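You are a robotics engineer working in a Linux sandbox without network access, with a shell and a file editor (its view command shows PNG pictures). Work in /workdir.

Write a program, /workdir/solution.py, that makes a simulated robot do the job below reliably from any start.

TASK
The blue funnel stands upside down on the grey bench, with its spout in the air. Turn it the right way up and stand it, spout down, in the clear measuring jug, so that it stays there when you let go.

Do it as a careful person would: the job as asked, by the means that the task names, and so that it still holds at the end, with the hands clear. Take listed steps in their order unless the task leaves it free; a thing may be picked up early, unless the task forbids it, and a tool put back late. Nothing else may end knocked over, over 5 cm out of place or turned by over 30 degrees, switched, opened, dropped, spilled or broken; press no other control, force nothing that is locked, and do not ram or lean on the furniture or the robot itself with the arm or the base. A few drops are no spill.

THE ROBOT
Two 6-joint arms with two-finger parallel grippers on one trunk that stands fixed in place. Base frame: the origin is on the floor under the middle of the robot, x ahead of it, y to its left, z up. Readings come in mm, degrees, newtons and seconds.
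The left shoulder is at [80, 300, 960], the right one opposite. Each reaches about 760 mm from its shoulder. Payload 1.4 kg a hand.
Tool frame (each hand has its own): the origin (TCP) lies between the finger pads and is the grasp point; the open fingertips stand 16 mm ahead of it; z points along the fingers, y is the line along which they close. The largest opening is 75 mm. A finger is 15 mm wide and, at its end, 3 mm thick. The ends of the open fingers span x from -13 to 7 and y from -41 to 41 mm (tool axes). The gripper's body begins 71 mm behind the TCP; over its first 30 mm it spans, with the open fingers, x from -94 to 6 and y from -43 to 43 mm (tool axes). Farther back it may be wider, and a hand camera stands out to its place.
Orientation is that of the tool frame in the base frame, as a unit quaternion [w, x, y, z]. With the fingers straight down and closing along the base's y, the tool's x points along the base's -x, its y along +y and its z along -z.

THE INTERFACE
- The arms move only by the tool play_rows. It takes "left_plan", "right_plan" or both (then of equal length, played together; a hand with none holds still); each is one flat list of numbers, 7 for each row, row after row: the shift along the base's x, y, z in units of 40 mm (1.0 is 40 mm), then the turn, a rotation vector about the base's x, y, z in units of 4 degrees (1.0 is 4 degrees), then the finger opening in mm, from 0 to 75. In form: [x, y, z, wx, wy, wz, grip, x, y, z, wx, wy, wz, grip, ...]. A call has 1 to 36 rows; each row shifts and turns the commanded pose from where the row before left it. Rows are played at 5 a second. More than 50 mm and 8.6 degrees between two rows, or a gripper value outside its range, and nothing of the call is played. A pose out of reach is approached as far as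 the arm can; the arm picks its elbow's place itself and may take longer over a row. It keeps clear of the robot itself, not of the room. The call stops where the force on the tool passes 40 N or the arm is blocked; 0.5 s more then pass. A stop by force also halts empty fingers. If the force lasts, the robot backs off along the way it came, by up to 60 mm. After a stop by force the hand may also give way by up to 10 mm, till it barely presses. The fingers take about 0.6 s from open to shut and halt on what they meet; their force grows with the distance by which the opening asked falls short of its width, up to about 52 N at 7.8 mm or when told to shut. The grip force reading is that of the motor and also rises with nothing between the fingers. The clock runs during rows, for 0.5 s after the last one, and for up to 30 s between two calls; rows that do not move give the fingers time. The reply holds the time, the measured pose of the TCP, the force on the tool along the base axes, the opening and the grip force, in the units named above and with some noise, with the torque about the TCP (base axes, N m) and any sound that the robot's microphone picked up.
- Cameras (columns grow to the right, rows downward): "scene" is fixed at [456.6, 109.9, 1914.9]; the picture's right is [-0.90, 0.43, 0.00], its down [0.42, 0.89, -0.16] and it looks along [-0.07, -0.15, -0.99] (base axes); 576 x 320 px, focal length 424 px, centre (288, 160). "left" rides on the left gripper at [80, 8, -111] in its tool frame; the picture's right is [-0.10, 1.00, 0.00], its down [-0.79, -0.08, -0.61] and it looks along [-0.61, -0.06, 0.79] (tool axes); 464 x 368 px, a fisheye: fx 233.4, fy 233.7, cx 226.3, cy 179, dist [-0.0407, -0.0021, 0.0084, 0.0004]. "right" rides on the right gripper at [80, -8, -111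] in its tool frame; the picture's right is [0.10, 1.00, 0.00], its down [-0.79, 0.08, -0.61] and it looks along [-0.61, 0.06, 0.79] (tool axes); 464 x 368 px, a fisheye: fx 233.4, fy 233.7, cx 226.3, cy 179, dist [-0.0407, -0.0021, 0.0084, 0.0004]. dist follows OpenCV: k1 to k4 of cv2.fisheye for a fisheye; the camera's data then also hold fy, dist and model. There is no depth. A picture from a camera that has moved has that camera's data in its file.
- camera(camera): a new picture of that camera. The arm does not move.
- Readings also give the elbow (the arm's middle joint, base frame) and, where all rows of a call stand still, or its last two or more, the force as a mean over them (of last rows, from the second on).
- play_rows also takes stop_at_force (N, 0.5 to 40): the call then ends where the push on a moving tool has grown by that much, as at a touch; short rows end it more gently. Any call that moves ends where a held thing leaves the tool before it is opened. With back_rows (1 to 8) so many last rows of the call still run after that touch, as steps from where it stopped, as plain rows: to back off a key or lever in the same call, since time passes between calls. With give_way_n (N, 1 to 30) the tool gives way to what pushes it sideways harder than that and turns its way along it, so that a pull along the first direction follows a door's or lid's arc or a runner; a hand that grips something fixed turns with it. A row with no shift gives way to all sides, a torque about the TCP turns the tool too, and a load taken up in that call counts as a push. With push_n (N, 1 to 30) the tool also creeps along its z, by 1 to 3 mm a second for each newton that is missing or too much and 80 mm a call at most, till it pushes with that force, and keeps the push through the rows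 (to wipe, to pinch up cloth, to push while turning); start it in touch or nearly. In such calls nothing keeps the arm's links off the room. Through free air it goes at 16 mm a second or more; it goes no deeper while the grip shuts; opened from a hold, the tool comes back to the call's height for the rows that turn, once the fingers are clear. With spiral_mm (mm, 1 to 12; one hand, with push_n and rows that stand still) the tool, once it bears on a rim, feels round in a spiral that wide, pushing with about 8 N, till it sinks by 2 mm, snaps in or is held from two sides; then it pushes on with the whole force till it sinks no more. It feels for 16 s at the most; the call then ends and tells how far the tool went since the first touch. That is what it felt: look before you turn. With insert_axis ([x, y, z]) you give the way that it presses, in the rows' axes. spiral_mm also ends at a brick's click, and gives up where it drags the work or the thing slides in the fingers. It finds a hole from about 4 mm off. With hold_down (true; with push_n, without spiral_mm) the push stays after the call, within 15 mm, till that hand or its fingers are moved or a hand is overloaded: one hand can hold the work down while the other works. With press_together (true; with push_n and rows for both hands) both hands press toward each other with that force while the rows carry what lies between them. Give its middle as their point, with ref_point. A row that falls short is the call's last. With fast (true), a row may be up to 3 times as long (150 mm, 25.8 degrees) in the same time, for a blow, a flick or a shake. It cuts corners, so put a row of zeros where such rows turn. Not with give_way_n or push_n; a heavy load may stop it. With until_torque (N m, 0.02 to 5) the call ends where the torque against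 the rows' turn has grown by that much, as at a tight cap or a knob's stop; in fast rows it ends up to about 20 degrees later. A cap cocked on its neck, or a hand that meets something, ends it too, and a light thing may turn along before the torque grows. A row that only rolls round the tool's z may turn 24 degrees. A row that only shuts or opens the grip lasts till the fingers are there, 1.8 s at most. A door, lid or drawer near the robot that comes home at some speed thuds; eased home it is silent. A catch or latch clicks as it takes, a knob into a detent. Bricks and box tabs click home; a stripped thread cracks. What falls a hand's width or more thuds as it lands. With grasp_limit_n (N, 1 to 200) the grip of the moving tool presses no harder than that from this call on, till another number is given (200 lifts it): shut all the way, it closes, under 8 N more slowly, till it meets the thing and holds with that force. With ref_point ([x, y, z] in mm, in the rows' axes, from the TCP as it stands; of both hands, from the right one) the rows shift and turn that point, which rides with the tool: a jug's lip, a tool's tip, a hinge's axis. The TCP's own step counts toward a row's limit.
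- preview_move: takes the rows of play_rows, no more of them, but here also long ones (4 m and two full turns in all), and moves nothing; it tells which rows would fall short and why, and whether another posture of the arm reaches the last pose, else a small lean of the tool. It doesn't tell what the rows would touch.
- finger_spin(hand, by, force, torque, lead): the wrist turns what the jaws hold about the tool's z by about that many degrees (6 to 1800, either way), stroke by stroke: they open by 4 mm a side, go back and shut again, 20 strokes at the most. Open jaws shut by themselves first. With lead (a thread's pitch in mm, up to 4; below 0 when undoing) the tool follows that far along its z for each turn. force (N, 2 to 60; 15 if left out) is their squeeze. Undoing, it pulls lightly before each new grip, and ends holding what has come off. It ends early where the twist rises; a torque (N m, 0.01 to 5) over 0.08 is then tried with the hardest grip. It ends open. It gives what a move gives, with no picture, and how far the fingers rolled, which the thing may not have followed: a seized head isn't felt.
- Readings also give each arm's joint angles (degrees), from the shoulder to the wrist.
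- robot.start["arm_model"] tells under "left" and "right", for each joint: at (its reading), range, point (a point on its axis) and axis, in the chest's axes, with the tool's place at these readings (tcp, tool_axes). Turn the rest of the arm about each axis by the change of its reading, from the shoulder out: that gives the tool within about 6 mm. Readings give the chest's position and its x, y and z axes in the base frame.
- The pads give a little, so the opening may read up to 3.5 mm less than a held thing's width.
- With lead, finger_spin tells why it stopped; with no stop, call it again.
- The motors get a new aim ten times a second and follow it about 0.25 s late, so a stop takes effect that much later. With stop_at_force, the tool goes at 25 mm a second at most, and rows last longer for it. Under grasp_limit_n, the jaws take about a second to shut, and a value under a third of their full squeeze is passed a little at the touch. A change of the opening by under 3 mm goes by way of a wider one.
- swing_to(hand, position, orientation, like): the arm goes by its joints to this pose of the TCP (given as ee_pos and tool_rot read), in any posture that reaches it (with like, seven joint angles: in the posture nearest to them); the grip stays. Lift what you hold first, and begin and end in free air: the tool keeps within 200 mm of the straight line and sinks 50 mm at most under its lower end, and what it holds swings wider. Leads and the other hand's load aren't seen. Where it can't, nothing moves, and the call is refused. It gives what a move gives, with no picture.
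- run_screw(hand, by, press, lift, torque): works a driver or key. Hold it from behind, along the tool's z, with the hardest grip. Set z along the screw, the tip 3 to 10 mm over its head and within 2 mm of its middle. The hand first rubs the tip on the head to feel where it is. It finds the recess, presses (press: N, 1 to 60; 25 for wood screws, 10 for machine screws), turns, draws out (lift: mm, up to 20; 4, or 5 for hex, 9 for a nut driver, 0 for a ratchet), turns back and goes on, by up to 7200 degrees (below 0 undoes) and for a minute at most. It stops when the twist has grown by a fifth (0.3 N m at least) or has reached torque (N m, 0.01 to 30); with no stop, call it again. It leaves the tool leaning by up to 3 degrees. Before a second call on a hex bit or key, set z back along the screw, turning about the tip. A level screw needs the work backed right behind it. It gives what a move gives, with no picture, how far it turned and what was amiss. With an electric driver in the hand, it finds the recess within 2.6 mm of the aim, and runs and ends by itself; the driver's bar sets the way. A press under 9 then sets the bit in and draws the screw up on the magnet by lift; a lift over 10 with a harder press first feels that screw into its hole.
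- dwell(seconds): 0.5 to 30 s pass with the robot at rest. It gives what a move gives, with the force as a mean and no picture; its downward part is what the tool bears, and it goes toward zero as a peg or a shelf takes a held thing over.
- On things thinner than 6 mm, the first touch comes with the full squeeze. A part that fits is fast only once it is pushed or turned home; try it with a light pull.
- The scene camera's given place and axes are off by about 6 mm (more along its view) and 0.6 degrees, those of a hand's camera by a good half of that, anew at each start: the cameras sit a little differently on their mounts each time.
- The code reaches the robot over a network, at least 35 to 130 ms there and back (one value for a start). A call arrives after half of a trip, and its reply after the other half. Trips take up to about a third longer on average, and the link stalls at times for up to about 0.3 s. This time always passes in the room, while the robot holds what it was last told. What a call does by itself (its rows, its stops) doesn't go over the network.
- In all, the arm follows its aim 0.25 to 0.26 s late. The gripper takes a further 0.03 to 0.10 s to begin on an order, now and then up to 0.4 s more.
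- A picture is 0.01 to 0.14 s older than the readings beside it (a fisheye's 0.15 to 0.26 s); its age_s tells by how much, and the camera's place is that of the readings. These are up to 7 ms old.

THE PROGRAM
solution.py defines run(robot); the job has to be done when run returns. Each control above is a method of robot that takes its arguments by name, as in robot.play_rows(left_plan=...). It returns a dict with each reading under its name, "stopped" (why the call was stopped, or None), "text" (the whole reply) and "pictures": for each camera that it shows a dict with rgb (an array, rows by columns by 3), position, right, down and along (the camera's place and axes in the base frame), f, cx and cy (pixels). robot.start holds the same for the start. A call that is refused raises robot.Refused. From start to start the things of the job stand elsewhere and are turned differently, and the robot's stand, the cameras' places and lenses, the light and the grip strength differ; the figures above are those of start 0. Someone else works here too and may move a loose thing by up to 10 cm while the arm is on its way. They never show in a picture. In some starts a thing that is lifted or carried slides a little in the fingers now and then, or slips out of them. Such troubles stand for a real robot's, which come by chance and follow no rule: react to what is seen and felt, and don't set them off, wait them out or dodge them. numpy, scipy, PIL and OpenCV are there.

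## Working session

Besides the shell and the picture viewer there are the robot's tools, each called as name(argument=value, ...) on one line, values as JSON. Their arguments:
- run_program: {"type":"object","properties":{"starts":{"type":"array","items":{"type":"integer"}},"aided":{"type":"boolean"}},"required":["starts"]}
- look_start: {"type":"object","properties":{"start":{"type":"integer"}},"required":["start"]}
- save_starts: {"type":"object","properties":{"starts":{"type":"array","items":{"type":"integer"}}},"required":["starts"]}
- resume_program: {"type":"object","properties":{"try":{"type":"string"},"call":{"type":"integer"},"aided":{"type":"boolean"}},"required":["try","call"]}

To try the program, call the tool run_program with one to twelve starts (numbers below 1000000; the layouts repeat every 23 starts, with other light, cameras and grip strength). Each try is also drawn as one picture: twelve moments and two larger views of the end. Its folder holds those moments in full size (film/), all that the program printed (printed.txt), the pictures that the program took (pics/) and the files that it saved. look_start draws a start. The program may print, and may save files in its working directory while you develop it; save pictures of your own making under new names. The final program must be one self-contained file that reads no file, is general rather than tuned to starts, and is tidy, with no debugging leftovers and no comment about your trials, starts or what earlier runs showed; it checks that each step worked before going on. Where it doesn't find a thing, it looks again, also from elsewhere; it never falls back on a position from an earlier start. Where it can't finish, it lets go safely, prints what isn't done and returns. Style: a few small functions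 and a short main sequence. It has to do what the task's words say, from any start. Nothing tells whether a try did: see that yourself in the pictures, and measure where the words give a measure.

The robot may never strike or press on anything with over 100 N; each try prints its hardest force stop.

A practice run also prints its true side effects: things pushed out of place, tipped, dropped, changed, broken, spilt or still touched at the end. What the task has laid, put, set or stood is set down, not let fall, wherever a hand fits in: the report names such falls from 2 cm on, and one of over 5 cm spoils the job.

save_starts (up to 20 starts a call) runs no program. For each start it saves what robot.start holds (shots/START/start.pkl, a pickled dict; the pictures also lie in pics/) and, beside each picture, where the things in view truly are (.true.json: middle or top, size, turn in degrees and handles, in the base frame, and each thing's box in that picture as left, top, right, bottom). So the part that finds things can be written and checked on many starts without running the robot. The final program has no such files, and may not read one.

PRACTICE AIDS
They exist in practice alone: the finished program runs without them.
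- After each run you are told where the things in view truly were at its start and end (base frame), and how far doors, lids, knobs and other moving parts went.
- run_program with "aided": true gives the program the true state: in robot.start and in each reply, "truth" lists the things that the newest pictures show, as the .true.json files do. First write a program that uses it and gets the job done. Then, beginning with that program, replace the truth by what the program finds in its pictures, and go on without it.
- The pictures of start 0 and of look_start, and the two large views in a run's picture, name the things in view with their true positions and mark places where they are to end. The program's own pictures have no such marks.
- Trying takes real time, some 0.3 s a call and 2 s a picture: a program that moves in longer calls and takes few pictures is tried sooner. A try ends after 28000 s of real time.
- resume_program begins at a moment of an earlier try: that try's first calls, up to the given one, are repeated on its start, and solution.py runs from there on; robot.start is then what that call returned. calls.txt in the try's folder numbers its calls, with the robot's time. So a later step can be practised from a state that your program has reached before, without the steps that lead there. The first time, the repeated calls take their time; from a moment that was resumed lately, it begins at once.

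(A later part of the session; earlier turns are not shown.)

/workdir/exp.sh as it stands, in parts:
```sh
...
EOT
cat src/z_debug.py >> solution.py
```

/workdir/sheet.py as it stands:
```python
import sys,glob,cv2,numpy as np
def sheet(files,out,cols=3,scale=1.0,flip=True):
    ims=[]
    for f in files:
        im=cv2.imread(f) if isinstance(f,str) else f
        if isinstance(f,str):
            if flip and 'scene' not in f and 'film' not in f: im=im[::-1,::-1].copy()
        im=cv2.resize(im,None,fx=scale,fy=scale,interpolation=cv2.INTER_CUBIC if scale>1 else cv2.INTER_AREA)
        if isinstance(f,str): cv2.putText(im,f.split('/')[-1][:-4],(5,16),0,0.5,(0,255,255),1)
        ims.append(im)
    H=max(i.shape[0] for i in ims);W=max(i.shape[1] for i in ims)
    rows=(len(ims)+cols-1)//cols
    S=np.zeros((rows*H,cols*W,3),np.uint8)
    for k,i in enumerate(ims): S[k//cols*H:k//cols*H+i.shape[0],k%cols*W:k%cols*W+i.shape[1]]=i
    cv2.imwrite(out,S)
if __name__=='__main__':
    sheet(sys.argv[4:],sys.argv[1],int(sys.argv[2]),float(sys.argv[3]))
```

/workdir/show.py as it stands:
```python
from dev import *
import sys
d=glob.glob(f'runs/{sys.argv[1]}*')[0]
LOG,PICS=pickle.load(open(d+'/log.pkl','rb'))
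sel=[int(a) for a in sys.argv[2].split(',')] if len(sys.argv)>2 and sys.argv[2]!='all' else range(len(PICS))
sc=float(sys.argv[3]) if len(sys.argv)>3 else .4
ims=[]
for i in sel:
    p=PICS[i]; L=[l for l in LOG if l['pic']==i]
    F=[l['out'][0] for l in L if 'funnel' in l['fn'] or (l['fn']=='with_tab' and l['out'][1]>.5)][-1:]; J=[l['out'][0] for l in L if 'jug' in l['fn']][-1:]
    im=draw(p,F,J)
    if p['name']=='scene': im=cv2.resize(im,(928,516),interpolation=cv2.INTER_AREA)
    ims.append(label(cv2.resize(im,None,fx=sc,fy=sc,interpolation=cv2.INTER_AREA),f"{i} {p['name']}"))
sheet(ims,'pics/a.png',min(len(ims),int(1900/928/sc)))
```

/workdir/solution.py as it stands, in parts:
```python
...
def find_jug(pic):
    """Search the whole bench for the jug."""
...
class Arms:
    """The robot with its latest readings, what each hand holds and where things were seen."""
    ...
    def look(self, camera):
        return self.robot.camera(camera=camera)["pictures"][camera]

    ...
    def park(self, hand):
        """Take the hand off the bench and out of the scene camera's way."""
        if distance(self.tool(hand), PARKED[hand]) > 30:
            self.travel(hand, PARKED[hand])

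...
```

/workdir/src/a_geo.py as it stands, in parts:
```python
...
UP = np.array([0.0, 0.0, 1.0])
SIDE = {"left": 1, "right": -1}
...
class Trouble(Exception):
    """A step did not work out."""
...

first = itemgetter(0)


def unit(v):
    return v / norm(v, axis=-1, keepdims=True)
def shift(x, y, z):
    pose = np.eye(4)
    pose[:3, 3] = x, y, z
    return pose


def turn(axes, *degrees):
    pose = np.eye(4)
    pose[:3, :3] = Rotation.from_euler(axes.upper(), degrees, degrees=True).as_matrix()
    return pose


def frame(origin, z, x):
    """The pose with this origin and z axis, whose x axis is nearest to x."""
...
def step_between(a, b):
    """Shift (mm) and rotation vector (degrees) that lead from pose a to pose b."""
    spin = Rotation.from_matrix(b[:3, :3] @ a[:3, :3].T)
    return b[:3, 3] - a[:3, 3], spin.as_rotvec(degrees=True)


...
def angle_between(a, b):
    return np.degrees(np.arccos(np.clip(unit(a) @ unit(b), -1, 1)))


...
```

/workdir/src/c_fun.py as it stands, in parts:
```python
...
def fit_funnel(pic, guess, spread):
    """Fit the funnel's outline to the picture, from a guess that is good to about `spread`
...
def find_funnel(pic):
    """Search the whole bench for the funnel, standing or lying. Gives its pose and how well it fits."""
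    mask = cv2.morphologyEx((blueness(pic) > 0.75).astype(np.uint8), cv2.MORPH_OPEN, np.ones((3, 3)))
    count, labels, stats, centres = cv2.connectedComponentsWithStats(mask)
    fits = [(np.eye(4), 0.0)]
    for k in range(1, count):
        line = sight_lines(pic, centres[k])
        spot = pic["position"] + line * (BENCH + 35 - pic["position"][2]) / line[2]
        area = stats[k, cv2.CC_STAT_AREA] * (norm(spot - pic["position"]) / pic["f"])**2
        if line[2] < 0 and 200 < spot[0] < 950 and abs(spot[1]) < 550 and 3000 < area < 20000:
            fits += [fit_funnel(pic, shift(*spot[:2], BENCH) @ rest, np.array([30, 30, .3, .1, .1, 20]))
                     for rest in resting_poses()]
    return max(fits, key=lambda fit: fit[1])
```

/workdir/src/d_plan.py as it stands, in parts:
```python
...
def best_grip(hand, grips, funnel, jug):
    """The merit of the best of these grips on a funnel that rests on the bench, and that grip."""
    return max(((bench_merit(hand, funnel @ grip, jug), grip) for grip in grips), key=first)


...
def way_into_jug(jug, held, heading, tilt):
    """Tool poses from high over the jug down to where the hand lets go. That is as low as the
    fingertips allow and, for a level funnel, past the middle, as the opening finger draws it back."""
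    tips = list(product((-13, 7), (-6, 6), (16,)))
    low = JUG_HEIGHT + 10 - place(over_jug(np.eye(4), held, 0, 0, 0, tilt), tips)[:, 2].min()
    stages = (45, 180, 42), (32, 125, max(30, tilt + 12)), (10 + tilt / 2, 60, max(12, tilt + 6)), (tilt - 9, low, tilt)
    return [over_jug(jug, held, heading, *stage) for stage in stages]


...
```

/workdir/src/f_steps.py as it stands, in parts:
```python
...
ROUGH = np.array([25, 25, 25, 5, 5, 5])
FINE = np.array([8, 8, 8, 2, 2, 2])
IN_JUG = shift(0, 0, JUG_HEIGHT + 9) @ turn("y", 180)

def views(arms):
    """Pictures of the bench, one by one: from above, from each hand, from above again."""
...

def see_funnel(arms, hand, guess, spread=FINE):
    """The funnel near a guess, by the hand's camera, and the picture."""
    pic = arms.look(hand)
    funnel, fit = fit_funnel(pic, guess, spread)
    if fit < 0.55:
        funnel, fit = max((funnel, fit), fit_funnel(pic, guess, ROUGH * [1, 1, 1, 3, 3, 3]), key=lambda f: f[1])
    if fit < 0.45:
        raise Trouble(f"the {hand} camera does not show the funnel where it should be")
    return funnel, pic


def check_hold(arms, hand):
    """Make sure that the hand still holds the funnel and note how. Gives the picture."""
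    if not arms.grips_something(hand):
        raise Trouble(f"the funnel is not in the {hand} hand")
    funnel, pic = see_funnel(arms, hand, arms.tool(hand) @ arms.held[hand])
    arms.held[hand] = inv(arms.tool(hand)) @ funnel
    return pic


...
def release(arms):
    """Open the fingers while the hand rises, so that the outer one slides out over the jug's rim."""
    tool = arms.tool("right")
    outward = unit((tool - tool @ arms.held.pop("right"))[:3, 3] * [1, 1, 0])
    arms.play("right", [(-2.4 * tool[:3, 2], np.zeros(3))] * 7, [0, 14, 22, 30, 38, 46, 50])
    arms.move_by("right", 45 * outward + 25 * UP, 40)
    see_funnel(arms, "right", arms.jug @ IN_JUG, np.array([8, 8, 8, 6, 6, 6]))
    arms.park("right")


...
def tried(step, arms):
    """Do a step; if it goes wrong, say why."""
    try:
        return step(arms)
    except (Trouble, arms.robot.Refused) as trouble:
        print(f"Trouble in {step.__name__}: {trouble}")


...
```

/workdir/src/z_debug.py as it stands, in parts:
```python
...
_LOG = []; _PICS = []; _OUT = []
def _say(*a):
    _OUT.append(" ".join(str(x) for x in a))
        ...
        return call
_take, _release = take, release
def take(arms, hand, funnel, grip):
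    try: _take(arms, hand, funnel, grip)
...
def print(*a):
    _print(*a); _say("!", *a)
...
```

```bash
cd /workdir && grep -n -A22 '!take \[-1.9' runs/026_start27/trace.txt | cut -c1-200; echo; tail -38 runs/026_start34/trace.txt | cut -c1-200
```

```text
69:!take [-1.9  1.1 -1.6] 7.2
70-47 t74 left 5 [ 507.8  162.3 1121.8] q [  0   5 124 -42  51  88] F [3 1 0] o 74.8 0.1 
71-48 t76 left 9 [ 454.4  206.1 1121.2] q [ -9  -5 135 -43  42  89] F [ 4 -1  0] o 74.8 0.1 
72-49 t82 left 25 [ 269.1  390.9 1090.1] q [-30 -19  96  77  75 -26] F [ 1 -1 -2] o 74.8 0.1 
73-50 camera right pic 16
74-   fit_funnel pic 16 [ 525.9   65.  1128.9] [-15.  98.  -9.] d [ 4.  -2.3  5.7] [-2.6 -1.  -2.9] q 22.0 0.1s
75-   fit_funnel pic 16 [ 538.5   57.6 1119.3] [12. 99. -7.] d [16.6 -9.7 -3.9] [ -1.6  -1.6 -18.6] q 50.0 0.1s
76-51 t88 right 25 [ 412.8 -204.8 1126.3] q [ 31 -21 116  27 110 -80] F [2 2 2] o 5.6 58.0 
77-52 camera right pic 17
78-   fit_funnel pic 17 [ 468.1 -189.6 1167.7] [ 63.  18. -76.] d [-0.7 -0.4 -1.5] [0.3 0.2 0.1] q 46.0 0.1s
79-   fit_funnel pic 17 [ 468.  -189.9 1167.7] [ 63.  18. -76.] d [-0.9 -0.7 -1.4] [ 0.8  0.4 -0.2] q 44.0 0.1s
80-   fit_jug pic 17 [ 523.9 -200.7  854.7] [  2.   4. 100.] d [ 14.2 -19.9   4.7] [-2.6  1.   2.3] q [68. 50.] 0.2s
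81-53 t90 right 4 [ 426.4 -210.  1136.7] q [ 30 -17 112  28 115 -80] F [-2 -2  0] o 5.6 57.7 
82-54 camera right pic 18
83-   fit_funnel pic 18 [ 482.  -197.5 1178.7] [ 65.  12. -75.] d [ 0.1 -1.4  0.3] [0.8 0.1 0.5] q 47.0 0.1s
84-   fit_funnel pic 18 [ 482.2 -197.4 1178.6] [ 65.  12. -75.] d [ 0.3 -1.3  0.3] [ 1.4  0.1 -0.1] q 45.0 0.1s
85-   fit_jug pic 18 [ 521.2 -201.8  855.3] [  3.   5. 100.] d [-2.7 -1.1  0.5] [-0.2  0.4 -3.5] q [73. 43.] 0.2s
86-55 t93 right 12 [ 433.3 -209.4 1101.4] q [ 29  -9 105  40 113 -79] F [-3 -1  0] o 5.6 57.8 
87-56 t94 right 4 [ 433.8 -210.4 1099.4] q [ 29  -9 105  40 112 -79] F [-3 -1  0] o 5.6 58.5 
88-57 camera right pic 19
89-   fit_funnel pic 19 [ 497.1 -197.3 1127.6] [ 46.   7. -89.] d [ 0.  -1.7  0.2] [0.8 0.7 0.4] q 49.0 0.1s
90-   fit_funnel pic 19 [ 497.  -197.7 1127.8] [ 45.   8. -89.] d [-0.1 -2.1  0.4] [ 1.2  1.  -0.1] q 48.0 0.1s
91-   fit_jug pic 19 [ 524.5 -200.7  856.2] [  2.   5. 100.] d [3.3 1.2 0.9] [-0.2 -0.4 -2.1] q [50. 35.] 0.2s

41 t73 right 11 [ 542.7 -175.2 1131.7] q [ 22   2 100  10  98 -80] F [-4 -2  0] o 7.9 51.9 
42 t74 right 5 [ 547.1 -174.2 1121.8] q [ 22   4 100  11  97 -79] F [-3  0  0] o 7.9 52.3 
43 camera right pic 15
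   fit_funnel pic 15 [ 589.6 -163.2 1154. ] [ 57.   7. -82.] d [-0.2 -1.  -0.1] [-0.2 -0.2  0.2] q 82.0 0.1s
   fit_jug pic 15 [ 647.  -165.5  884.4] [ -9.   4. 100.] d [ 1.6  2.9 -4.9] [ 0.2 -0.   2. ] q [57. 33.] 0.2s
44 t78 right 15 [ 568.4 -172.2 1074.5] q [ 20  18  80  34  94 -77] F [-5 -1  0] o 7.9 52.1 
45 t80 right 4 [ 568.2 -171.8 1071.3] q [ 20  18  80  34  94 -77] F [-2 -1  0] o 7.9 52.2 
46 camera right pic 16
   fit_funnel pic 16 [ 618.  -160.4 1089.2] [ 29.   1. -96.] d [-0.5 -0.9  0.9] [ 0.1 -0.3  0.3] q 77.0 0.0s
   fit_jug pic 16 [ 646.6 -160.8  875.5] [ -8.   4. 100.] d [-0.4  4.7 -9. ] [-0.   0.5 -0.6] q [51. 25.] 0.2s
47 t83 right 12 [ 589.8 -164.1 1044.6] q [ 20  35  53  57  94 -77] F [-6 -2  0] o 7.9 52.4 
48 camera right pic 17
   fit_funnel pic 17 [ 641.7 -152.  1052.6] [  9.  -4. -99.] d [-0.4  0.   1.5] [ 0.2 -0.3 -0. ] q 75.0 0.1s
   fit_jug pic 17 [ 647.5 -157.4  869.5] [ -8.   3. 100.] d [ 0.9  3.5 -5.9] [ 0.7 -0.1 -1.9] q [42. 23.] 0.2s
49 t84 right 4 [ 590.2 -162.2 1042.2] q [ 20  36  52  57  93 -77] F [-1  0  1] o 7.9 52.2 
50 t86 right 4 [ 590.6 -162.  1030.6] q [ 20  36  54  55  93 -76] F [6 2 3] o 7.9 52.3 
51 t87 right 4 [ 590.2 -162.3 1031.4] q [ 20  36  54  56  93 -76] F [0 0 0] o 7.9 52.0 
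52 camera right pic 18
   fit_funnel pic 18 [ 641.9 -150.8 1038.8] [   8.   -4. -100.] d [-0.4 -0.3  0.3] [-0.3 -0.6  0.4] q 76.0 0.1s
   fit_jug pic 18 [ 648.5 -155.7  868.2] [ -8.   3. 100.] d [ 1.   1.7 -1.3] [-0.1  0.   2.2] q [39. 21.] 0.2s
53 t89 right 4 [ 589.6 -160.6 1044.5] q [ 20  36  52  57  92 -76] F [-6 -2  0] o 7.9 51.7 
54 t90 right 4 [ 590.1 -160.3 1041.7] q [ 20  36  51  58  92 -76] F [-1 -1 -1] o 7.7 51.7 
55 t92 right 4 [ 591.5 -160.1 1034.2] q [ 20  37  51  58  92 -76] F [-8 -2  0] o 7.7 51.5 
56 camera right pic 19
   fit_funnel pic 19 [ 643.4 -147.5 1041.5] [   8.   -3. -100.] d [0.2 0.5 0.4] [ 0.2 -0.5  0.4] q 77.0 0.1s
   fit_jug pic 19 [ 649.2 -156.6  867.9] [ -8.   3. 100.] d [ 0.7 -0.9 -0.3] [ 0.1 -0.1 -1.7] q [43. 21.] 0.2s
before [  9.5   1.5 173.7] 0.3725051930660148
57 t94 right 9 [ 589.2 -160.7 1039.4] q [ 20  37  51  58  92 -77] F [ 0 -1 -2] o 49.7 0.1 
58 t97 right 10 [ 542.5 -174.2 1067.1] q [ 20  25  62  60  92 -77] F [6 1 3] o 49.7 0.1 
59 camera right pic 20
   fit_funnel pic 20 [ 624.7 -148.  1028.2] [  -2.   -3. -100.] d [-11.5   3.8   6.9] [ 0.   5.8 -1.5] q 84.0 0.1s
60 t102 right 23 [ 269.9 -389.  1096. ] q [-28 -20  96  77  77 -25] F [ 1 -1  2] o 49.7 0.1 
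after [ 10.6  -4.3 162. ] 5.831893697579495
61 t103 right 0 [ 269.9 -389.  1096. ] q [-28 -20  96  77  77 -25] F [ 2 -1  2] o 49.7 0.0 
62 t105 right 5 [ 268.5 -388.4 1096. ] q [-28 -21  96  77  77 -25] F [1 0 3] o 74.7 0.1 
63 camera scene pic 21
   fit_funnel pic 21 [ 633.1 -175.9  986.9] [-15.  -2. -99.] d [ -3.  -24.1 -34.4] [ 0.5 13.8 -0.7] q 92.0 0.1s
! Done: the funnel stands in the jug.
```

```bash
cd /workdir && python3 show.py 026_start27 15,16,17,19 0.9 && cp pics/a.png pics/b.png && python3 show.py 026_start34 17,18,19,20 0.9 && python3 - <<'EOF'
from dev import *
LOG,PICS=pickle.load(open('runs/026_start34/log.pkl','rb'))
for i,p in enumerate(PICS): print(i,p['name'],[(t['name'][:3],t['centre'],t['tilt']) for t in p['truth'] if t['name'] in('funnel','measuring jug')])
EOF
```

```text
0 scene [('fun', [635.0, 116.0, 912.0], 0), ('mea', [615.0, -170.0, 922.0], 0)]
1 scene [('fun', [635.0, 116.0, 912.0], 0), ('mea', [615.0, -170.0, 922.0], 0)]
2 left [('fun', [635.0, 116.0, 912.0], 0), ('mea', [615.0, -170.0, 922.0], 0)]
3 left [('fun', [635.0, 116.0, 912.0], 0), ('mea', [615.0, -170.0, 922.0], 0)]
4 left [('fun', [635.0, 116.0, 912.0], 0), ('mea', [615.0, -170.0, 922.0], 0)]
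5 left [('fun', [634.0, 113.0, 913.0], 0), ('mea', [615.0, -170.0, 922.0], 0)]
6 left [('fun', [634.0, 113.0, 960.0], 1), ('mea', [615.0, -170.0, 922.0], 0)]
7 left [('fun', [525.0, 129.0, 1118.0], 85), ('mea', [615.0, -170.0, 922.0], 0)]
8 right [('fun', [525.0, 129.0, 1118.0], 85), ('mea', [615.0, -170.0, 922.0], 0)]
9 right [('fun', [525.0, 129.0, 1118.0], 85), ('mea', [615.0, -170.0, 922.0], 0)]
10 right [('fun', [524.0, 129.0, 1118.0], 85), ('mea', [615.0, -170.0, 922.0], 0)]
11 right [('fun', [525.0, 131.0, 1125.0], 89), ('mea', [615.0, -170.0, 922.0], 0)]
12 right [('fun', [529.0, 127.0, 1122.0], 93), ('mea', [615.0, -170.0, 922.0], 0)]
13 right [('fun', [639.0, -169.0, 1080.0], 144), ('mea', [615.0, -170.0, 922.0], 0)]
14 right [('fun', [626.0, -161.0, 1124.0], 140), ('mea', [615.0, -170.0, 922.0], 0)]
15 right [('fun', [627.0, -159.0, 1069.0], 152), ('mea', [615.0, -170.0, 922.0], 0)]
16 right [('fun', [632.0, -162.0, 1003.0], 169), ('mea', [615.0, -170.0, 922.0], 0)]
17 right [('fun', [640.0, -160.0, 968.0], 177), ('mea', [615.0, -170.0, 922.0], 0)]
18 right [('fun', [640.0, -158.0, 953.0], 177), ('mea', [617.0, -170.0, 922.0], 0)]
19 right [('fun', [640.0, -155.0, 957.0], 177), ('mea', [617.0, -170.0, 922.0], 0)]
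20 right [('fun', [612.0, -159.0, 942.0], 172), ('mea', [608.0, -168.0, 922.0], 0)]
21 scene [('fun', [612.0, -159.0, 942.0], 172), ('mea', [608.0, -168.0, 922.0], 0)]
```

View /workdir/pics/b.png

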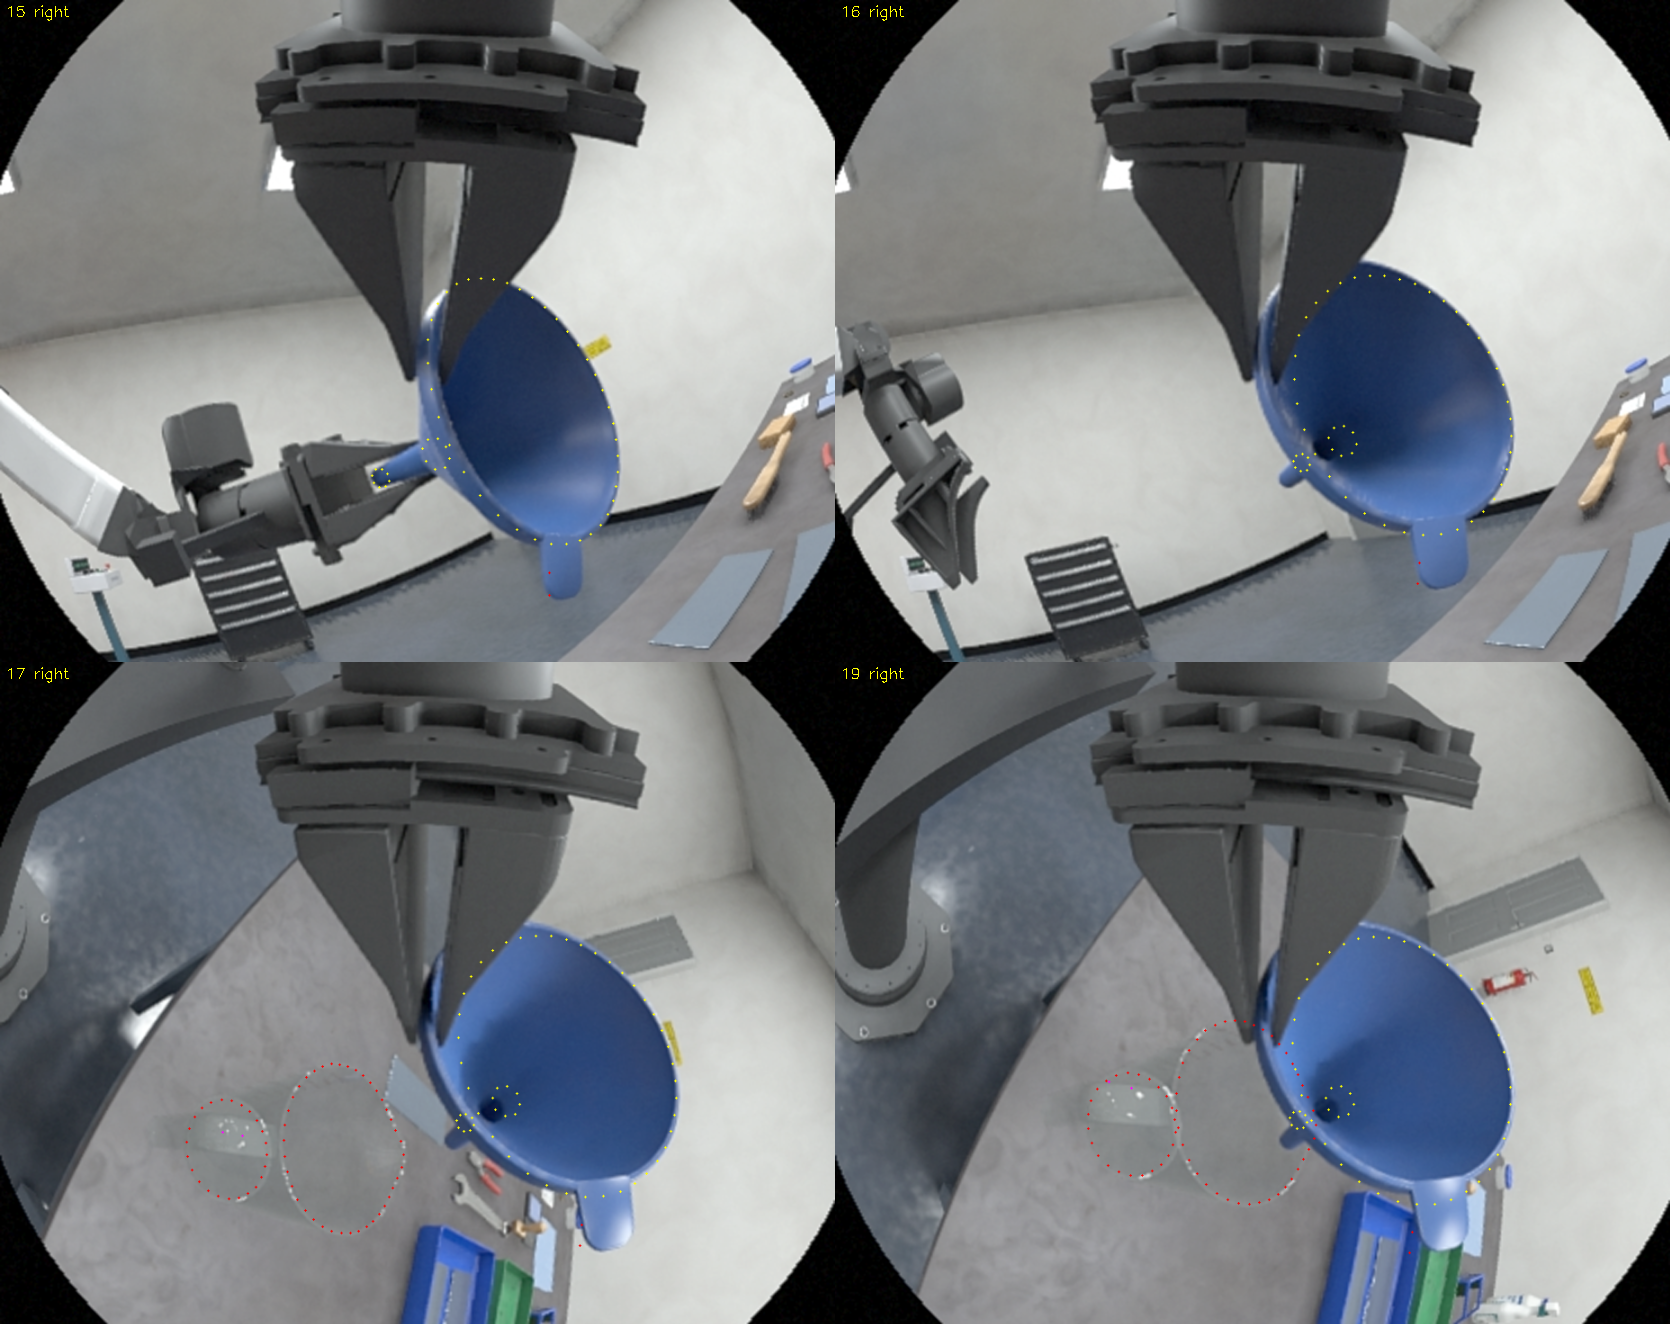

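View /workdir/pics/a.png

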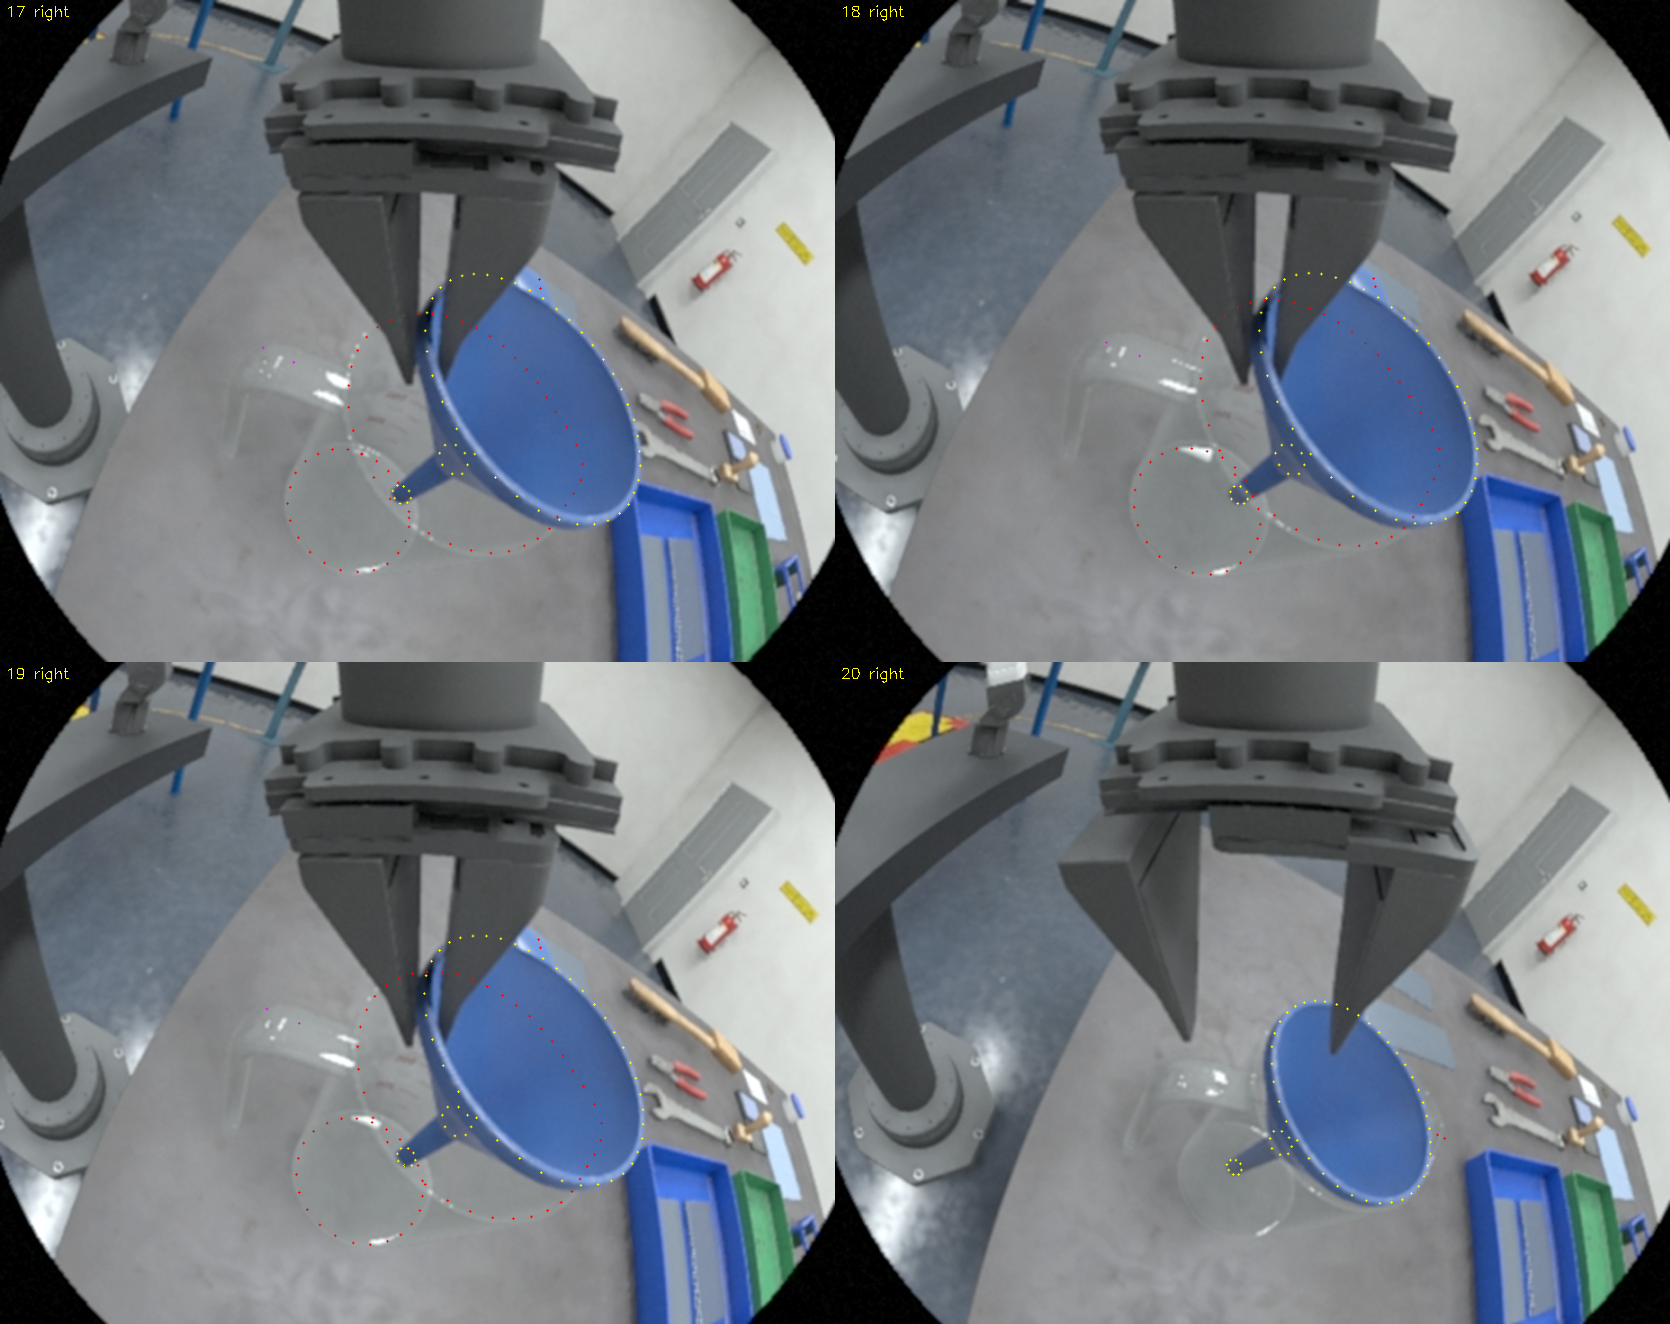

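```bash
cd /workdir && cat >> dev.py <<'EOF'
def tool_of(p):
    r=p['reading']; h=p['name']; w,x,y,z=r[h+'_tool_rot']; T=shift(*r[h+'_ee_pos']); T[:3,:3]=Rotation.from_quat([x,y,z,w]).as_matrix(); return T
def runs(*a):
    for d in sorted(sum([glob.glob(f'/workdir/runs/{x}*') for x in a],[]),key=lambda s:(s.split('_start')[0],int(s.split('start')[1]))):
        yield d.split('/')[-1],*pickle.load(open(d+'/log.pkl','rb'))
EOF
cat > t17.py <<'EOF'
from dev import *
import sys
def desc(p,F):
    g=inv(F)@tool_of(p); return 'r%.0f z%.0f a%.0f'%(np.hypot(*g[:2,3]),g[2,3],angle_between(g[:3,2],UP))
for d,LOG,PICS in runs(*sys.argv[1:]):
    seen=set(); n=0
    for l in LOG:
        p=PICS[l['pic']]
        if l['fn']!='fit_funnel' or p['name']!='right' or l['pic'] in seen or p['reading']['right_opening']>20: continue
        seen.add(l['pic']); n+=1
        if n>2: break
        T=tool_of(p); g=l['guess']
        a=fit_funnel(p,g,FINE); w=fit_funnel(p,g,ROUGH*[1,1,1,3,3,3]); m=fit_funnel(p,g,np.array([10,10,10,8,8,8]))
        alt=[fit_funnel(p,T@turn(ax,an)@inv(T)@g,np.array([8,8,8,5,5,5])) for ax in 'xyz' for an in (-15,15)]
        b=max(alt+[a,w,m],key=lambda f:f[1])
        print(d,n,'fine %.2f'%a[1],desc(p,a[0]),'| wide %.2f'%w[1],desc(p,w[0]),'| mid %.2f'%m[1],'| alt',np.round([100*f[1] for f in alt]).astype(int),'best',desc(p,b[0]))
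EOF
python3 t17.py 021 026
```

```text
021_start7 1 fine 0.63 r55 z7 a35 | wide 0.63 r55 z7 a35 | mid 0.64 | alt [17 64 64 64 64 63] best r55 z7 a35
021_start7 2 fine 0.77 r56 z6 a28 | wide 0.77 r56 z6 a28 | mid 0.77 | alt [16 77 78 78 78 78] best r56 z6 a28
021_start11 1 fine 0.62 r54 z5 a37 | wide 0.61 r53 z5 a36 | mid 0.60 | alt [60 60 60 61 61 62] best r53 z4 a36
021_start11 2 fine 0.70 r56 z4 a29 | wide 0.70 r55 z4 a28 | mid 0.71 | alt [ 0 72 71 72 73 70] best r55 z4 a28
021_start14 1 fine 0.67 r56 z4 a35 | wide 0.67 r55 z4 a35 | mid 0.66 | alt [11 69 69 42 68 44] best r56 z4 a35
021_start14 2 fine 0.70 r56 z4 a29 | wide 0.71 r56 z3 a29 | mid 0.72 | alt [71 72 70 71 69 38] best r56 z3 a29
021_start16 1 fine 0.57 r55 z3 a35 | wide 0.56 r55 z3 a35 | mid 0.55 | alt [56 46 56 28 56 38] best r55 z3 a35
021_start16 2 fine 0.65 r55 z3 a34 | wide 0.66 r55 z3 a34 | mid 0.65 | alt [67 66 65 67 66 65] best r55 z3 a34
021_start17 1 fine 0.69 r55 z2 a36 | wide 0.70 r55 z2 a36 | mid 0.70 | alt [71 71 70 70 69 70] best r55 z1 a36
021_start17 2 fine 0.26 r54 z8 a37 | wide 0.53 r73 z-16 a20 | mid 0.75 | alt [16 73 28 74 74 75] best r54 z2 a23
021_start18 1 fine 0.69 r55 z5 a36 | wide 0.69 r55 z5 a37 | mid 0.67 | alt [68 68 68 68 68 69] best r55 z5 a37
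021_start18 2 fine 0.30 r56 z10 a32 | wide 0.80 r55 z5 a25 | mid 0.80 | alt [13 81 82 81 81 81] best r55 z5 a25
021_start19 1 fine 0.62 r52 z2 a35 | wide 0.63 r51 z2 a35 | mid 0.63 | alt [63 63 63 63 62 45] best r51 z2 a35
021_start19 2 fine 0.71 r53 z2 a34 | wide 0.71 r53 z2 a34 | mid 0.70 | alt [70 70 72 71 71 70] best r53 z2 a34
021_start20 1 fine 0.42 r70 z-2 a36 | wide 0.54 r53 z5 a35 | mid 0.54 | alt [54 44 42 25 53 37] best r53 z5 a35
021_start20 2 fine 0.62 r54 z4 a32 | wide 0.63 r54 z4 a32 | mid 0.61 | alt [63 61 63 63 52 61] best r54 z4 a31
021_start21 1 fine 0.68 r52 z2 a36 | wide 0.68 r52 z2 a36 | mid 0.68 | alt [68 19 68 54 69 50] best r52 z2 a36
021_start21 2 fine 0.79 r51 z3 a28 | wide 0.79 r51 z3 a28 | mid 0.80 | alt [29 79 79 79 79 80] best r51 z3 a28
021_start22 1 fine 0.75 r59 z3 a36 | wide 0.74 r58 z3 a36 | mid 0.73 | alt [73 72 75 72 73 75] best r59 z3 a36
021_start22 2 fine 0.79 r59 z3 a31 | wide 0.79 r59 z2 a31 | mid 0.82 | alt [81 80 79 78 79 79] best r59 z2 a31
021_start23 1 fine 0.62 r57 z7 a36 | wide 0.62 r57 z7 a36 | mid 0.61 | alt [59 61 61 61 62 61] best r57 z7 a36
021_start23 2 fine 0.73 r57 z6 a28 | wide 0.70 r58 z6 a28 | mid 0.72 | alt [17 73 73 72 72 72] best r58 z6 a28
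021_start24 1 fine 0.61 r53 z6 a35 | wide 0.61 r53 z5 a35 | mid 0.61 | alt [27 62 62 61 61 38] best r54 z5 a35
021_start24 2 fine 0.78 r54 z5 a27 | wide 0.78 r54 z4 a26 | mid 0.78 | alt [23 77 77 76 78 78] best r54 z4 a26
026_start25 1 fine 0.72 r57 z2 a36 | wide 0.72 r56 z2 a36 | mid 0.72 | alt [72 72 71 72 71 72] best r57 z2 a36
026_start25 2 fine 0.78 r56 z2 a27 | wide 0.80 r56 z2 a27 | mid 0.77 | alt [29 80 79 77 76 77] best r56 z2 a27
026_start26 1 fine 0.65 r55 z6 a36 | wide 0.64 r54 z6 a36 | mid 0.65 | alt [63 66 64 64 64 65] best r55 z6 a36
026_start26 2 fine 0.76 r55 z6 a25 | wide 0.55 r79 z-18 a22 | mid 0.76 | alt [28 76 76 76 76 75] best r55 z5 a25
026_start27 1 fine 0.70 r56 z4 a37 | wide 0.71 r56 z4 a37 | mid 0.72 | alt [72 72 72 71 71 70] best r56 z4 a37
026_start27 2 fine 0.22 r57 z3 a33 | wide 0.50 r72 z-6 a21 | mid 0.35 | alt [18 75 75 35 34 45] best r56 z4 a18
026_start28 1 fine 0.64 r56 z8 a35 | wide 0.63 r55 z8 a35 | mid 0.65 | alt [ 8 62 65 64 64 42] best r56 z7 a35
026_start28 2 fine 0.72 r57 z7 a28 | wide 0.71 r57 z7 a28 | mid 0.72 | alt [17 72 72 73 72 72] best r57 z7 a28
026_start29 1 fine 0.70 r55 z4 a36 | wide 0.70 r55 z4 a37 | mid 0.70 | alt [68 69 68 70 70 68] best r55 z4 a37
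026_start29 2 fine 0.30 r55 z9 a32 | wide 0.77 r57 z1 a24 | mid 0.76 | alt [22 77 76 74 77 76] best r57 z1 a24
026_start30 1 fine 0.67 r56 z4 a38 | wide 0.68 r56 z5 a38 | mid 0.68 | alt [67 69 67 69 69 67] best r56 z5 a38
026_start30 2 fine 0.74 r55 z4 a26 | wide 0.54 r78 z-17 a23 | mid 0.71 | alt [24 71 71 70 70 71] best r55 z4 a26
026_start31 1 fine 0.49 r68 z-2 a38 | wide 0.63 r51 z-0 a34 | mid 0.53 | alt [27 50 48 50 62 44] best r51 z-0 a34
026_start31 2 fine 0.72 r51 z1 a25 | wide 0.56 r69 z-14 a23 | mid 0.70 | alt [25 71 73 71 71 71] best r51 z1 a25
026_start32 1 fine 0.64 r57 z3 a37 | wide 0.61 r55 z3 a36 | mid 0.63 | alt [63 63 64 60 63 63] best r57 z3 a37
026_start32 2 fine 0.73 r55 z4 a29 | wide 0.70 r55 z4 a29 | mid 0.71 | alt [28 71 71 70 70 71] best r55 z4 a29
026_start33 1 fine 0.69 r54 z8 a36 | wide 0.67 r54 z8 a36 | mid 0.68 | alt [68 68 69 66 68 68] best r54 z8 a36
026_start33 2 fine 0.76 r55 z6 a29 | wide 0.75 r55 z6 a29 | mid 0.75 | alt [35 75 76 75 73 75] best r56 z6 a28
026_start34 1 fine 0.64 r54 z4 a38 | wide 0.64 r54 z5 a38 | mid 0.64 | alt [63 30 64 64 64 43] best r54 z5 a38
026_start34 2 fine 0.73 r55 z4 a33 | wide 0.73 r55 z3 a33 | mid 0.73 | alt [51 74 72 73 73 73] best r55 z3 a33
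026_start35 1 fine 0.66 r54 z4 a35 | wide 0.67 r54 z4 a35 | mid 0.66 | alt [66 66 67 65 67 49] best r54 z4 a35
026_start35 2 fine 0.76 r55 z4 a28 | wide 0.77 r55 z4 a28 | mid 0.76 | alt [27 75 77 75 76 76] best r55 z4 a28
026_start36 1 fine 0.76 r57 z4 a36 | wide 0.73 r56 z4 a36 | mid 0.71 | alt [75 69 76 73 75 48] best r57 z4 a36
026_start36 2 fine 0.77 r57 z3 a33 | wide 0.78 r57 z2 a33 | mid 0.77 | alt [77 78 77 78 77 77] best r57 z3 a33
```

```bash
cd /workdir && cat > ed.py <<'EOF'
def sub(path, old, new):
    s=open(path).read(); assert s.count(old)==1,(path,old,s.count(old)); open(path,'w').write(s.replace(old,new))
def cut(path, start, end, new):
    s=open(path).read(); i=s.index(start); j=s.index(end,i) if end else len(s); open(path,'w').write(s[:i]+new+s[j:])
EOF
python3 - <<'EOF'
from ed import *
f='src/f_steps.py'
cut(f,'def see_funnel','def check_hold','''def see_funnel(arms, hand, guess, spread=FINE):
    """The funnel near a guess, by the hand's camera, and the picture. If the fit is
    doubtful, the funnel may have slid or swung about the fingers, so more guesses are tried."""
    pic, tool = arms.look(hand), arms.tool(hand)
    fits = [fit_funnel(pic, guess, spread)]
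    if fits[0][1] < 0.7:
        fits += [fit_funnel(pic, tool @ turn(axis, angle) @ inv(tool) @ guess, LOOSE)
                 for axis, angle in product("xyz", (-15, 15))]
        fits += [fit_funnel(pic, guess, np.array([25, 25, 25, 15, 15, 15]))]
    funnel, fit = max(fits, key=itemgetter(1))
    if fit < 0.45:
        raise Trouble(f"the {hand} camera does not show the funnel where it should be")
    return frame(funnel[:3, 3], funnel[:3, 2], guess[:3, 0]), pic


''')
sub(f,'FINE = np.array([8, 8, 8, 2, 2, 2])\n','LOOSE = np.array([8, 8, 8, 5, 5, 5])\nFINE = np.array([8, 8, 8, 2, 2, 2])\n')
sub(f,'np.array([8, 8, 8, 6, 6, 6])','LOOSE')
sub(f,'45 * outward + 25 * UP','30 * outward + 35 * UP')
sub('src/d_plan.py','JUG_HEIGHT + 10 -','JUG_HEIGHT + 12 -')
sub('src/a_geo.py','first = itemgetter(0)\n\n\n','')
s=open('src/d_plan.py').read().replace('key=first','key=itemgetter(0)'); open('src/d_plan.py','w').write(s)
sub('src/c_fun.py','key=lambda fit: fit[1]','key=itemgetter(1)')
sub('src/z_debug.py','''_take, _release = take, release
''','''_take, _release, _see = take, release, see_funnel
def see_funnel(arms, hand, guess, spread=FINE):
    n = len(_LOG), len(_OUT)
    r = _see(arms, hand, guess, spread)
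    k = max(range(n[0], len(_LOG)), key=lambda i: _LOG[i]["out"][1])
    best = dict(_LOG[k], guess=guess, out=(r[0], _LOG[k]["out"][1])); q = [round(100 * l["out"][1]) for l in _LOG[n[0]:]]
    del _LOG[n[0]:], _OUT[n[1] + 1:]; _LOG.append(best)
    _say("   see_funnel pic", best["pic"], r[0][:3, 3], np.round(r[0][:3, 2] * 100), "d", *step_between(guess, r[0]), "q", *q)
    return r
''')
EOF
cat > test.sh <<'EOF'
# usage: sh test.sh file-with-overrides
cd /workdir
cat src/[a-y]_*.py $1 src/z_debug.py > solution.py && python3 -c "import solution"
EOF
mkdir -p tests; cat > tests/views.py <<'EOF'

def run(robot):
    arms = Arms(robot)
    for hand in SIDE: arms.park(hand)
    for hand in SIDE: arms.look(hand)
    for pic in views(arms):
        find_funnel(pic); find_jug(pic)
EOF
sh test.sh tests/views.py
```

```text
(no output)
```

run_program(starts=[1,2,3,5,6,8,10,13,15,17,20,21], aided=true)

```text
start 1: the program ran to its end; ended at 33 s after 12 calls; force stops 0; side effects: none; picture: runs/027_start1/film.png
truly, at the start (base frame, mm): funnel middle [477.0, 156.0, 912.0], turned -135.0 degrees; measuring jug middle [698.0, -158.0, 922.0], turned 52.0 degrees; steel coupon middle [770.0, 160.0, 851.0], turned 174.0 degrees; safety drawer middle [758.0, 122.0, 734.0], slid to 0.0 (shut 0.0, open 400.0)
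truly, at the end (base frame, mm): funnel middle [477.0, 156.0, 912.0], turned -135.0 degrees; measuring jug middle [698.0, -158.0, 922.0], turned 52.0 degrees
truly, parts that move: safety drawer slides from 0 (shut) to 400 (open) mm: 0 at the start, 0 to 0 on the way, 0 at the end

start 2: the program ran to its end; ended at 31 s after 12 calls; force stops 0; side effects: none; picture: runs/027_start2/film.png
truly, at the start (base frame, mm): funnel middle [506.0, 248.0, 912.0], turned -86.0 degrees; measuring jug middle [444.0, -25.0, 922.0], turned -145.0 degrees; steel coupon middle [720.0, 260.0, 851.0], turned 174.0 degrees; safety drawer middle [708.0, 222.0, 734.0], slid to 0.0 (shut 0.0, open 400.0); steel coupon middle [740.0, 140.0, 851.0], turned -175.0 degrees
truly, at the end (base frame, mm): funnel middle [506.0, 248.0, 912.0], turned -86.0 degrees; measuring jug middle [444.0, -25.0, 922.0], turned -145.0 degrees
truly, parts that move: safety drawer slides from 0 (shut) to 400 (open) mm: 0 at the start, 0 to 0 on the way, 0 at the end

start 3: the program ran to its end; ended at 30 s after 12 calls; force stops 0; side effects: none; picture: runs/027_start3/film.png
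truly, at the start (base frame, mm): funnel middle [639.0, 123.0, 912.0], turned -143.0 degrees; measuring jug middle [633.0, -128.0, 922.0], turned -67.0 degrees; steel coupon middle [820.0, 210.0, 851.0], turned 174.0 degrees
truly, at the end (base frame, mm): funnel middle [639.0, 123.0, 912.0], turned -143.0 degrees; measuring jug middle [633.0, -128.0, 922.0], turned -67.0 degrees

start 5: the program ran to its end; ended at 30 s after 12 calls; force stops 0; side effects: none; picture: runs/027_start5/film.png
truly, at the start (base frame, mm): funnel middle [482.0, 192.0, 912.0], turned -69.0 degrees; measuring jug middle [586.0, -126.0, 922.0], turned -153.0 degrees; steel coupon middle [770.0, 210.0, 851.0], turned 174.0 degrees; steel coupon middle [790.0, 90.0, 851.0], turned -175.0 degrees
truly, at the end (base frame, mm): funnel middle [482.0, 192.0, 912.0], turned -69.0 degrees; measuring jug middle [586.0, -126.0, 922.0], turned -153.0 degrees

start 6: the program ran to its end; ended at 29 s after 12 calls; force stops 0; side effects: none; picture: runs/027_start6/film.png
truly, at the start (base frame, mm): funnel middle [444.0, 95.0, 912.0], turned -73.0 degrees; measuring jug middle [513.0, -315.0, 922.0], turned -49.0 degrees; steel coupon middle [720.0, 160.0, 851.0], turned 174.0 degrees; safety drawer middle [708.0, 122.0, 734.0], slid to 0.0 (shut 0.0, open 400.0); steel coupon middle [740.0, 40.0, 851.0], turned -175.0 degrees
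truly, at the end (base frame, mm): funnel middle [444.0, 95.0, 912.0], turned -73.0 degrees; measuring jug middle [513.0, -315.0, 922.0], turned -49.0 degrees
truly, parts that move: safety drawer slides from 0 (shut) to 400 (open) mm: 0 at the start, 0 to 0 on the way, 0 at the end

start 8: the program ran to its end; ended at 31 s after 12 calls; force stops 0; side effects: none; picture: runs/027_start8/film.png
truly, at the start (base frame, mm): funnel middle [549.0, 213.0, 912.0], turned 165.0 degrees; measuring jug middle [609.0, -168.0, 922.0], turned -4.0 degrees; steel coupon middle [770.0, 260.0, 851.0], turned 174.0 degrees; safety drawer middle [758.0, 222.0, 734.0], slid to 0.0 (shut 0.0, open 400.0); steel coupon middle [790.0, 140.0, 851.0], turned -175.0 degrees
truly, at the end (base frame, mm): funnel middle [549.0, 213.0, 912.0], turned 165.0 degrees; measuring jug middle [609.0, -168.0, 922.0], turned -4.0 degrees
truly, parts that move: safety drawer slides from 0 (shut) to 400 (open) mm: 0 at the start, 0 to 0 on the way, 0 at the end

start 10: the program ran to its end; ended at 31 s after 12 calls; force stops 0; side effects: none; picture: runs/027_start10/film.png
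truly, at the start (base frame, mm): funnel middle [565.0, 234.0, 912.0], turned -75.0 degrees; measuring jug middle [516.0, -73.0, 922.0], turned 154.0 degrees; steel coupon middle [770.0, 260.0, 851.0], turned 174.0 degrees; steel coupon middle [790.0, 140.0, 851.0], turned -175.0 degrees
truly, at the end (base frame, mm): funnel middle [565.0, 234.0, 912.0], turned -75.0 degrees; measuring jug middle [516.0, -73.0, 922.0], turned 154.0 degrees

start 13: the program ran to its end; ended at 30 s after 12 calls; force stops 0; side effects: none; picture: runs/027_start13/film.png
truly, at the start (base frame, mm): funnel middle [453.0, 36.0, 912.0], turned 75.0 degrees; measuring jug middle [472.0, -235.0, 922.0], turned 113.0 degrees; steel coupon middle [720.0, 210.0, 851.0], turned 174.0 degrees; safety drawer middle [708.0, 172.0, 734.0], slid to 0.0 (shut 0.0, open 400.0); steel coupon middle [740.0, 90.0, 851.0], turned -175.0 degrees
truly, at the end (base frame, mm): funnel middle [453.0, 36.0, 912.0], turned 75.0 degrees; measuring jug middle [472.0, -235.0, 922.0], turned 113.0 degrees
truly, parts that move: safety drawer slides from 0 (shut) to 400 (open) mm: 0 at the start, 0 to 0 on the way, 0 at the end

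start 15: the program ran to its end; ended at 31 s after 12 calls; force stops 0; side effects: none; picture: runs/027_start15/film.png
truly, at the start (base frame, mm): funnel middle [520.0, 178.0, 912.0], turned -138.0 degrees; measuring jug middle [450.0, -137.0, 922.0], turned -49.0 degrees; steel coupon middle [720.0, 160.0, 851.0], turned 174.0 degrees; safety drawer middle [708.0, 122.0, 734.0], slid to 0.0 (shut 0.0, open 400.0); steel coupon middle [740.0, 40.0, 851.0], turned -175.0 degrees
truly, at the end (base frame, mm): funnel middle [520.0, 178.0, 912.0], turned -138.0 degrees; measuring jug middle [450.0, -137.0, 922.0], turned -49.0 degrees
truly, parts that move: safety drawer slides from 0 (shut) to 400 (open) mm: 0 at the start, 0 to 0 on the way, 0 at the end

start 17: the program ran to its end; ended at 29 s after 12 calls; force stops 0; side effects: none; picture: runs/027_start17/film.png
truly, at the start (base frame, mm): funnel middle [480.0, 209.0, 912.0], turned -56.0 degrees; measuring jug middle [469.0, -148.0, 922.0], turned 129.0 degrees; steel coupon middle [720.0, 260.0, 851.0], turned 174.0 degrees; steel coupon middle [740.0, 140.0, 851.0], turned -175.0 degrees
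truly, at the end (base frame, mm): funnel middle [480.0, 209.0, 912.0], turned -56.0 degrees; measuring jug middle [469.0, -148.0, 922.0], turned 129.0 degrees

start 20: the program ran to its end; ended at 30 s after 12 calls; force stops 0; side effects: none; picture: runs/027_start20/film.png
truly, at the start (base frame, mm): funnel middle [522.0, 113.0, 912.0], turned 168.0 degrees; measuring jug middle [562.0, -78.0, 922.0], turned -141.0 degrees; steel coupon middle [770.0, 260.0, 851.0], turned 174.0 degrees; safety drawer middle [758.0, 222.0, 734.0], slid to 0.0 (shut 0.0, open 400.0); steel coupon middle [790.0, 140.0, 851.0], turned -175.0 degrees
truly, at the end (base frame, mm): funnel middle [522.0, 113.0, 912.0], turned 168.0 degrees; measuring jug middle [562.0, -78.0, 922.0], turned -141.0 degrees
truly, parts that move: safety drawer slides from 0 (shut) to 400 (open) mm: 0 at the start, 0 to 0 on the way, 0 at the end

start 21: the program ran to its end; ended at 30 s after 12 calls; force stops 0; side effects: none; picture: runs/027_start21/film.png
truly, at the start (base frame, mm): funnel middle [558.0, 64.0, 912.0], turned -138.0 degrees; measuring jug middle [555.0, -223.0, 922.0], turned 75.0 degrees; steel coupon middle [770.0, 210.0, 851.0], turned 174.0 degrees; safety drawer middle [758.0, 172.0, 734.0], slid to 0.0 (shut 0.0, open 400.0); steel coupon middle [790.0, 90.0, 851.0], turned -175.0 degrees
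truly, at the end (base frame, mm): funnel middle [558.0, 64.0, 912.0], turned -138.0 degrees; measuring jug middle [555.0, -223.0, 922.0], turned 75.0 degrees
truly, parts that move: safety drawer slides from 0 (shut) to 400 (open) mm: 0 at the start, 0 to 0 on the way, 0 at the end
```

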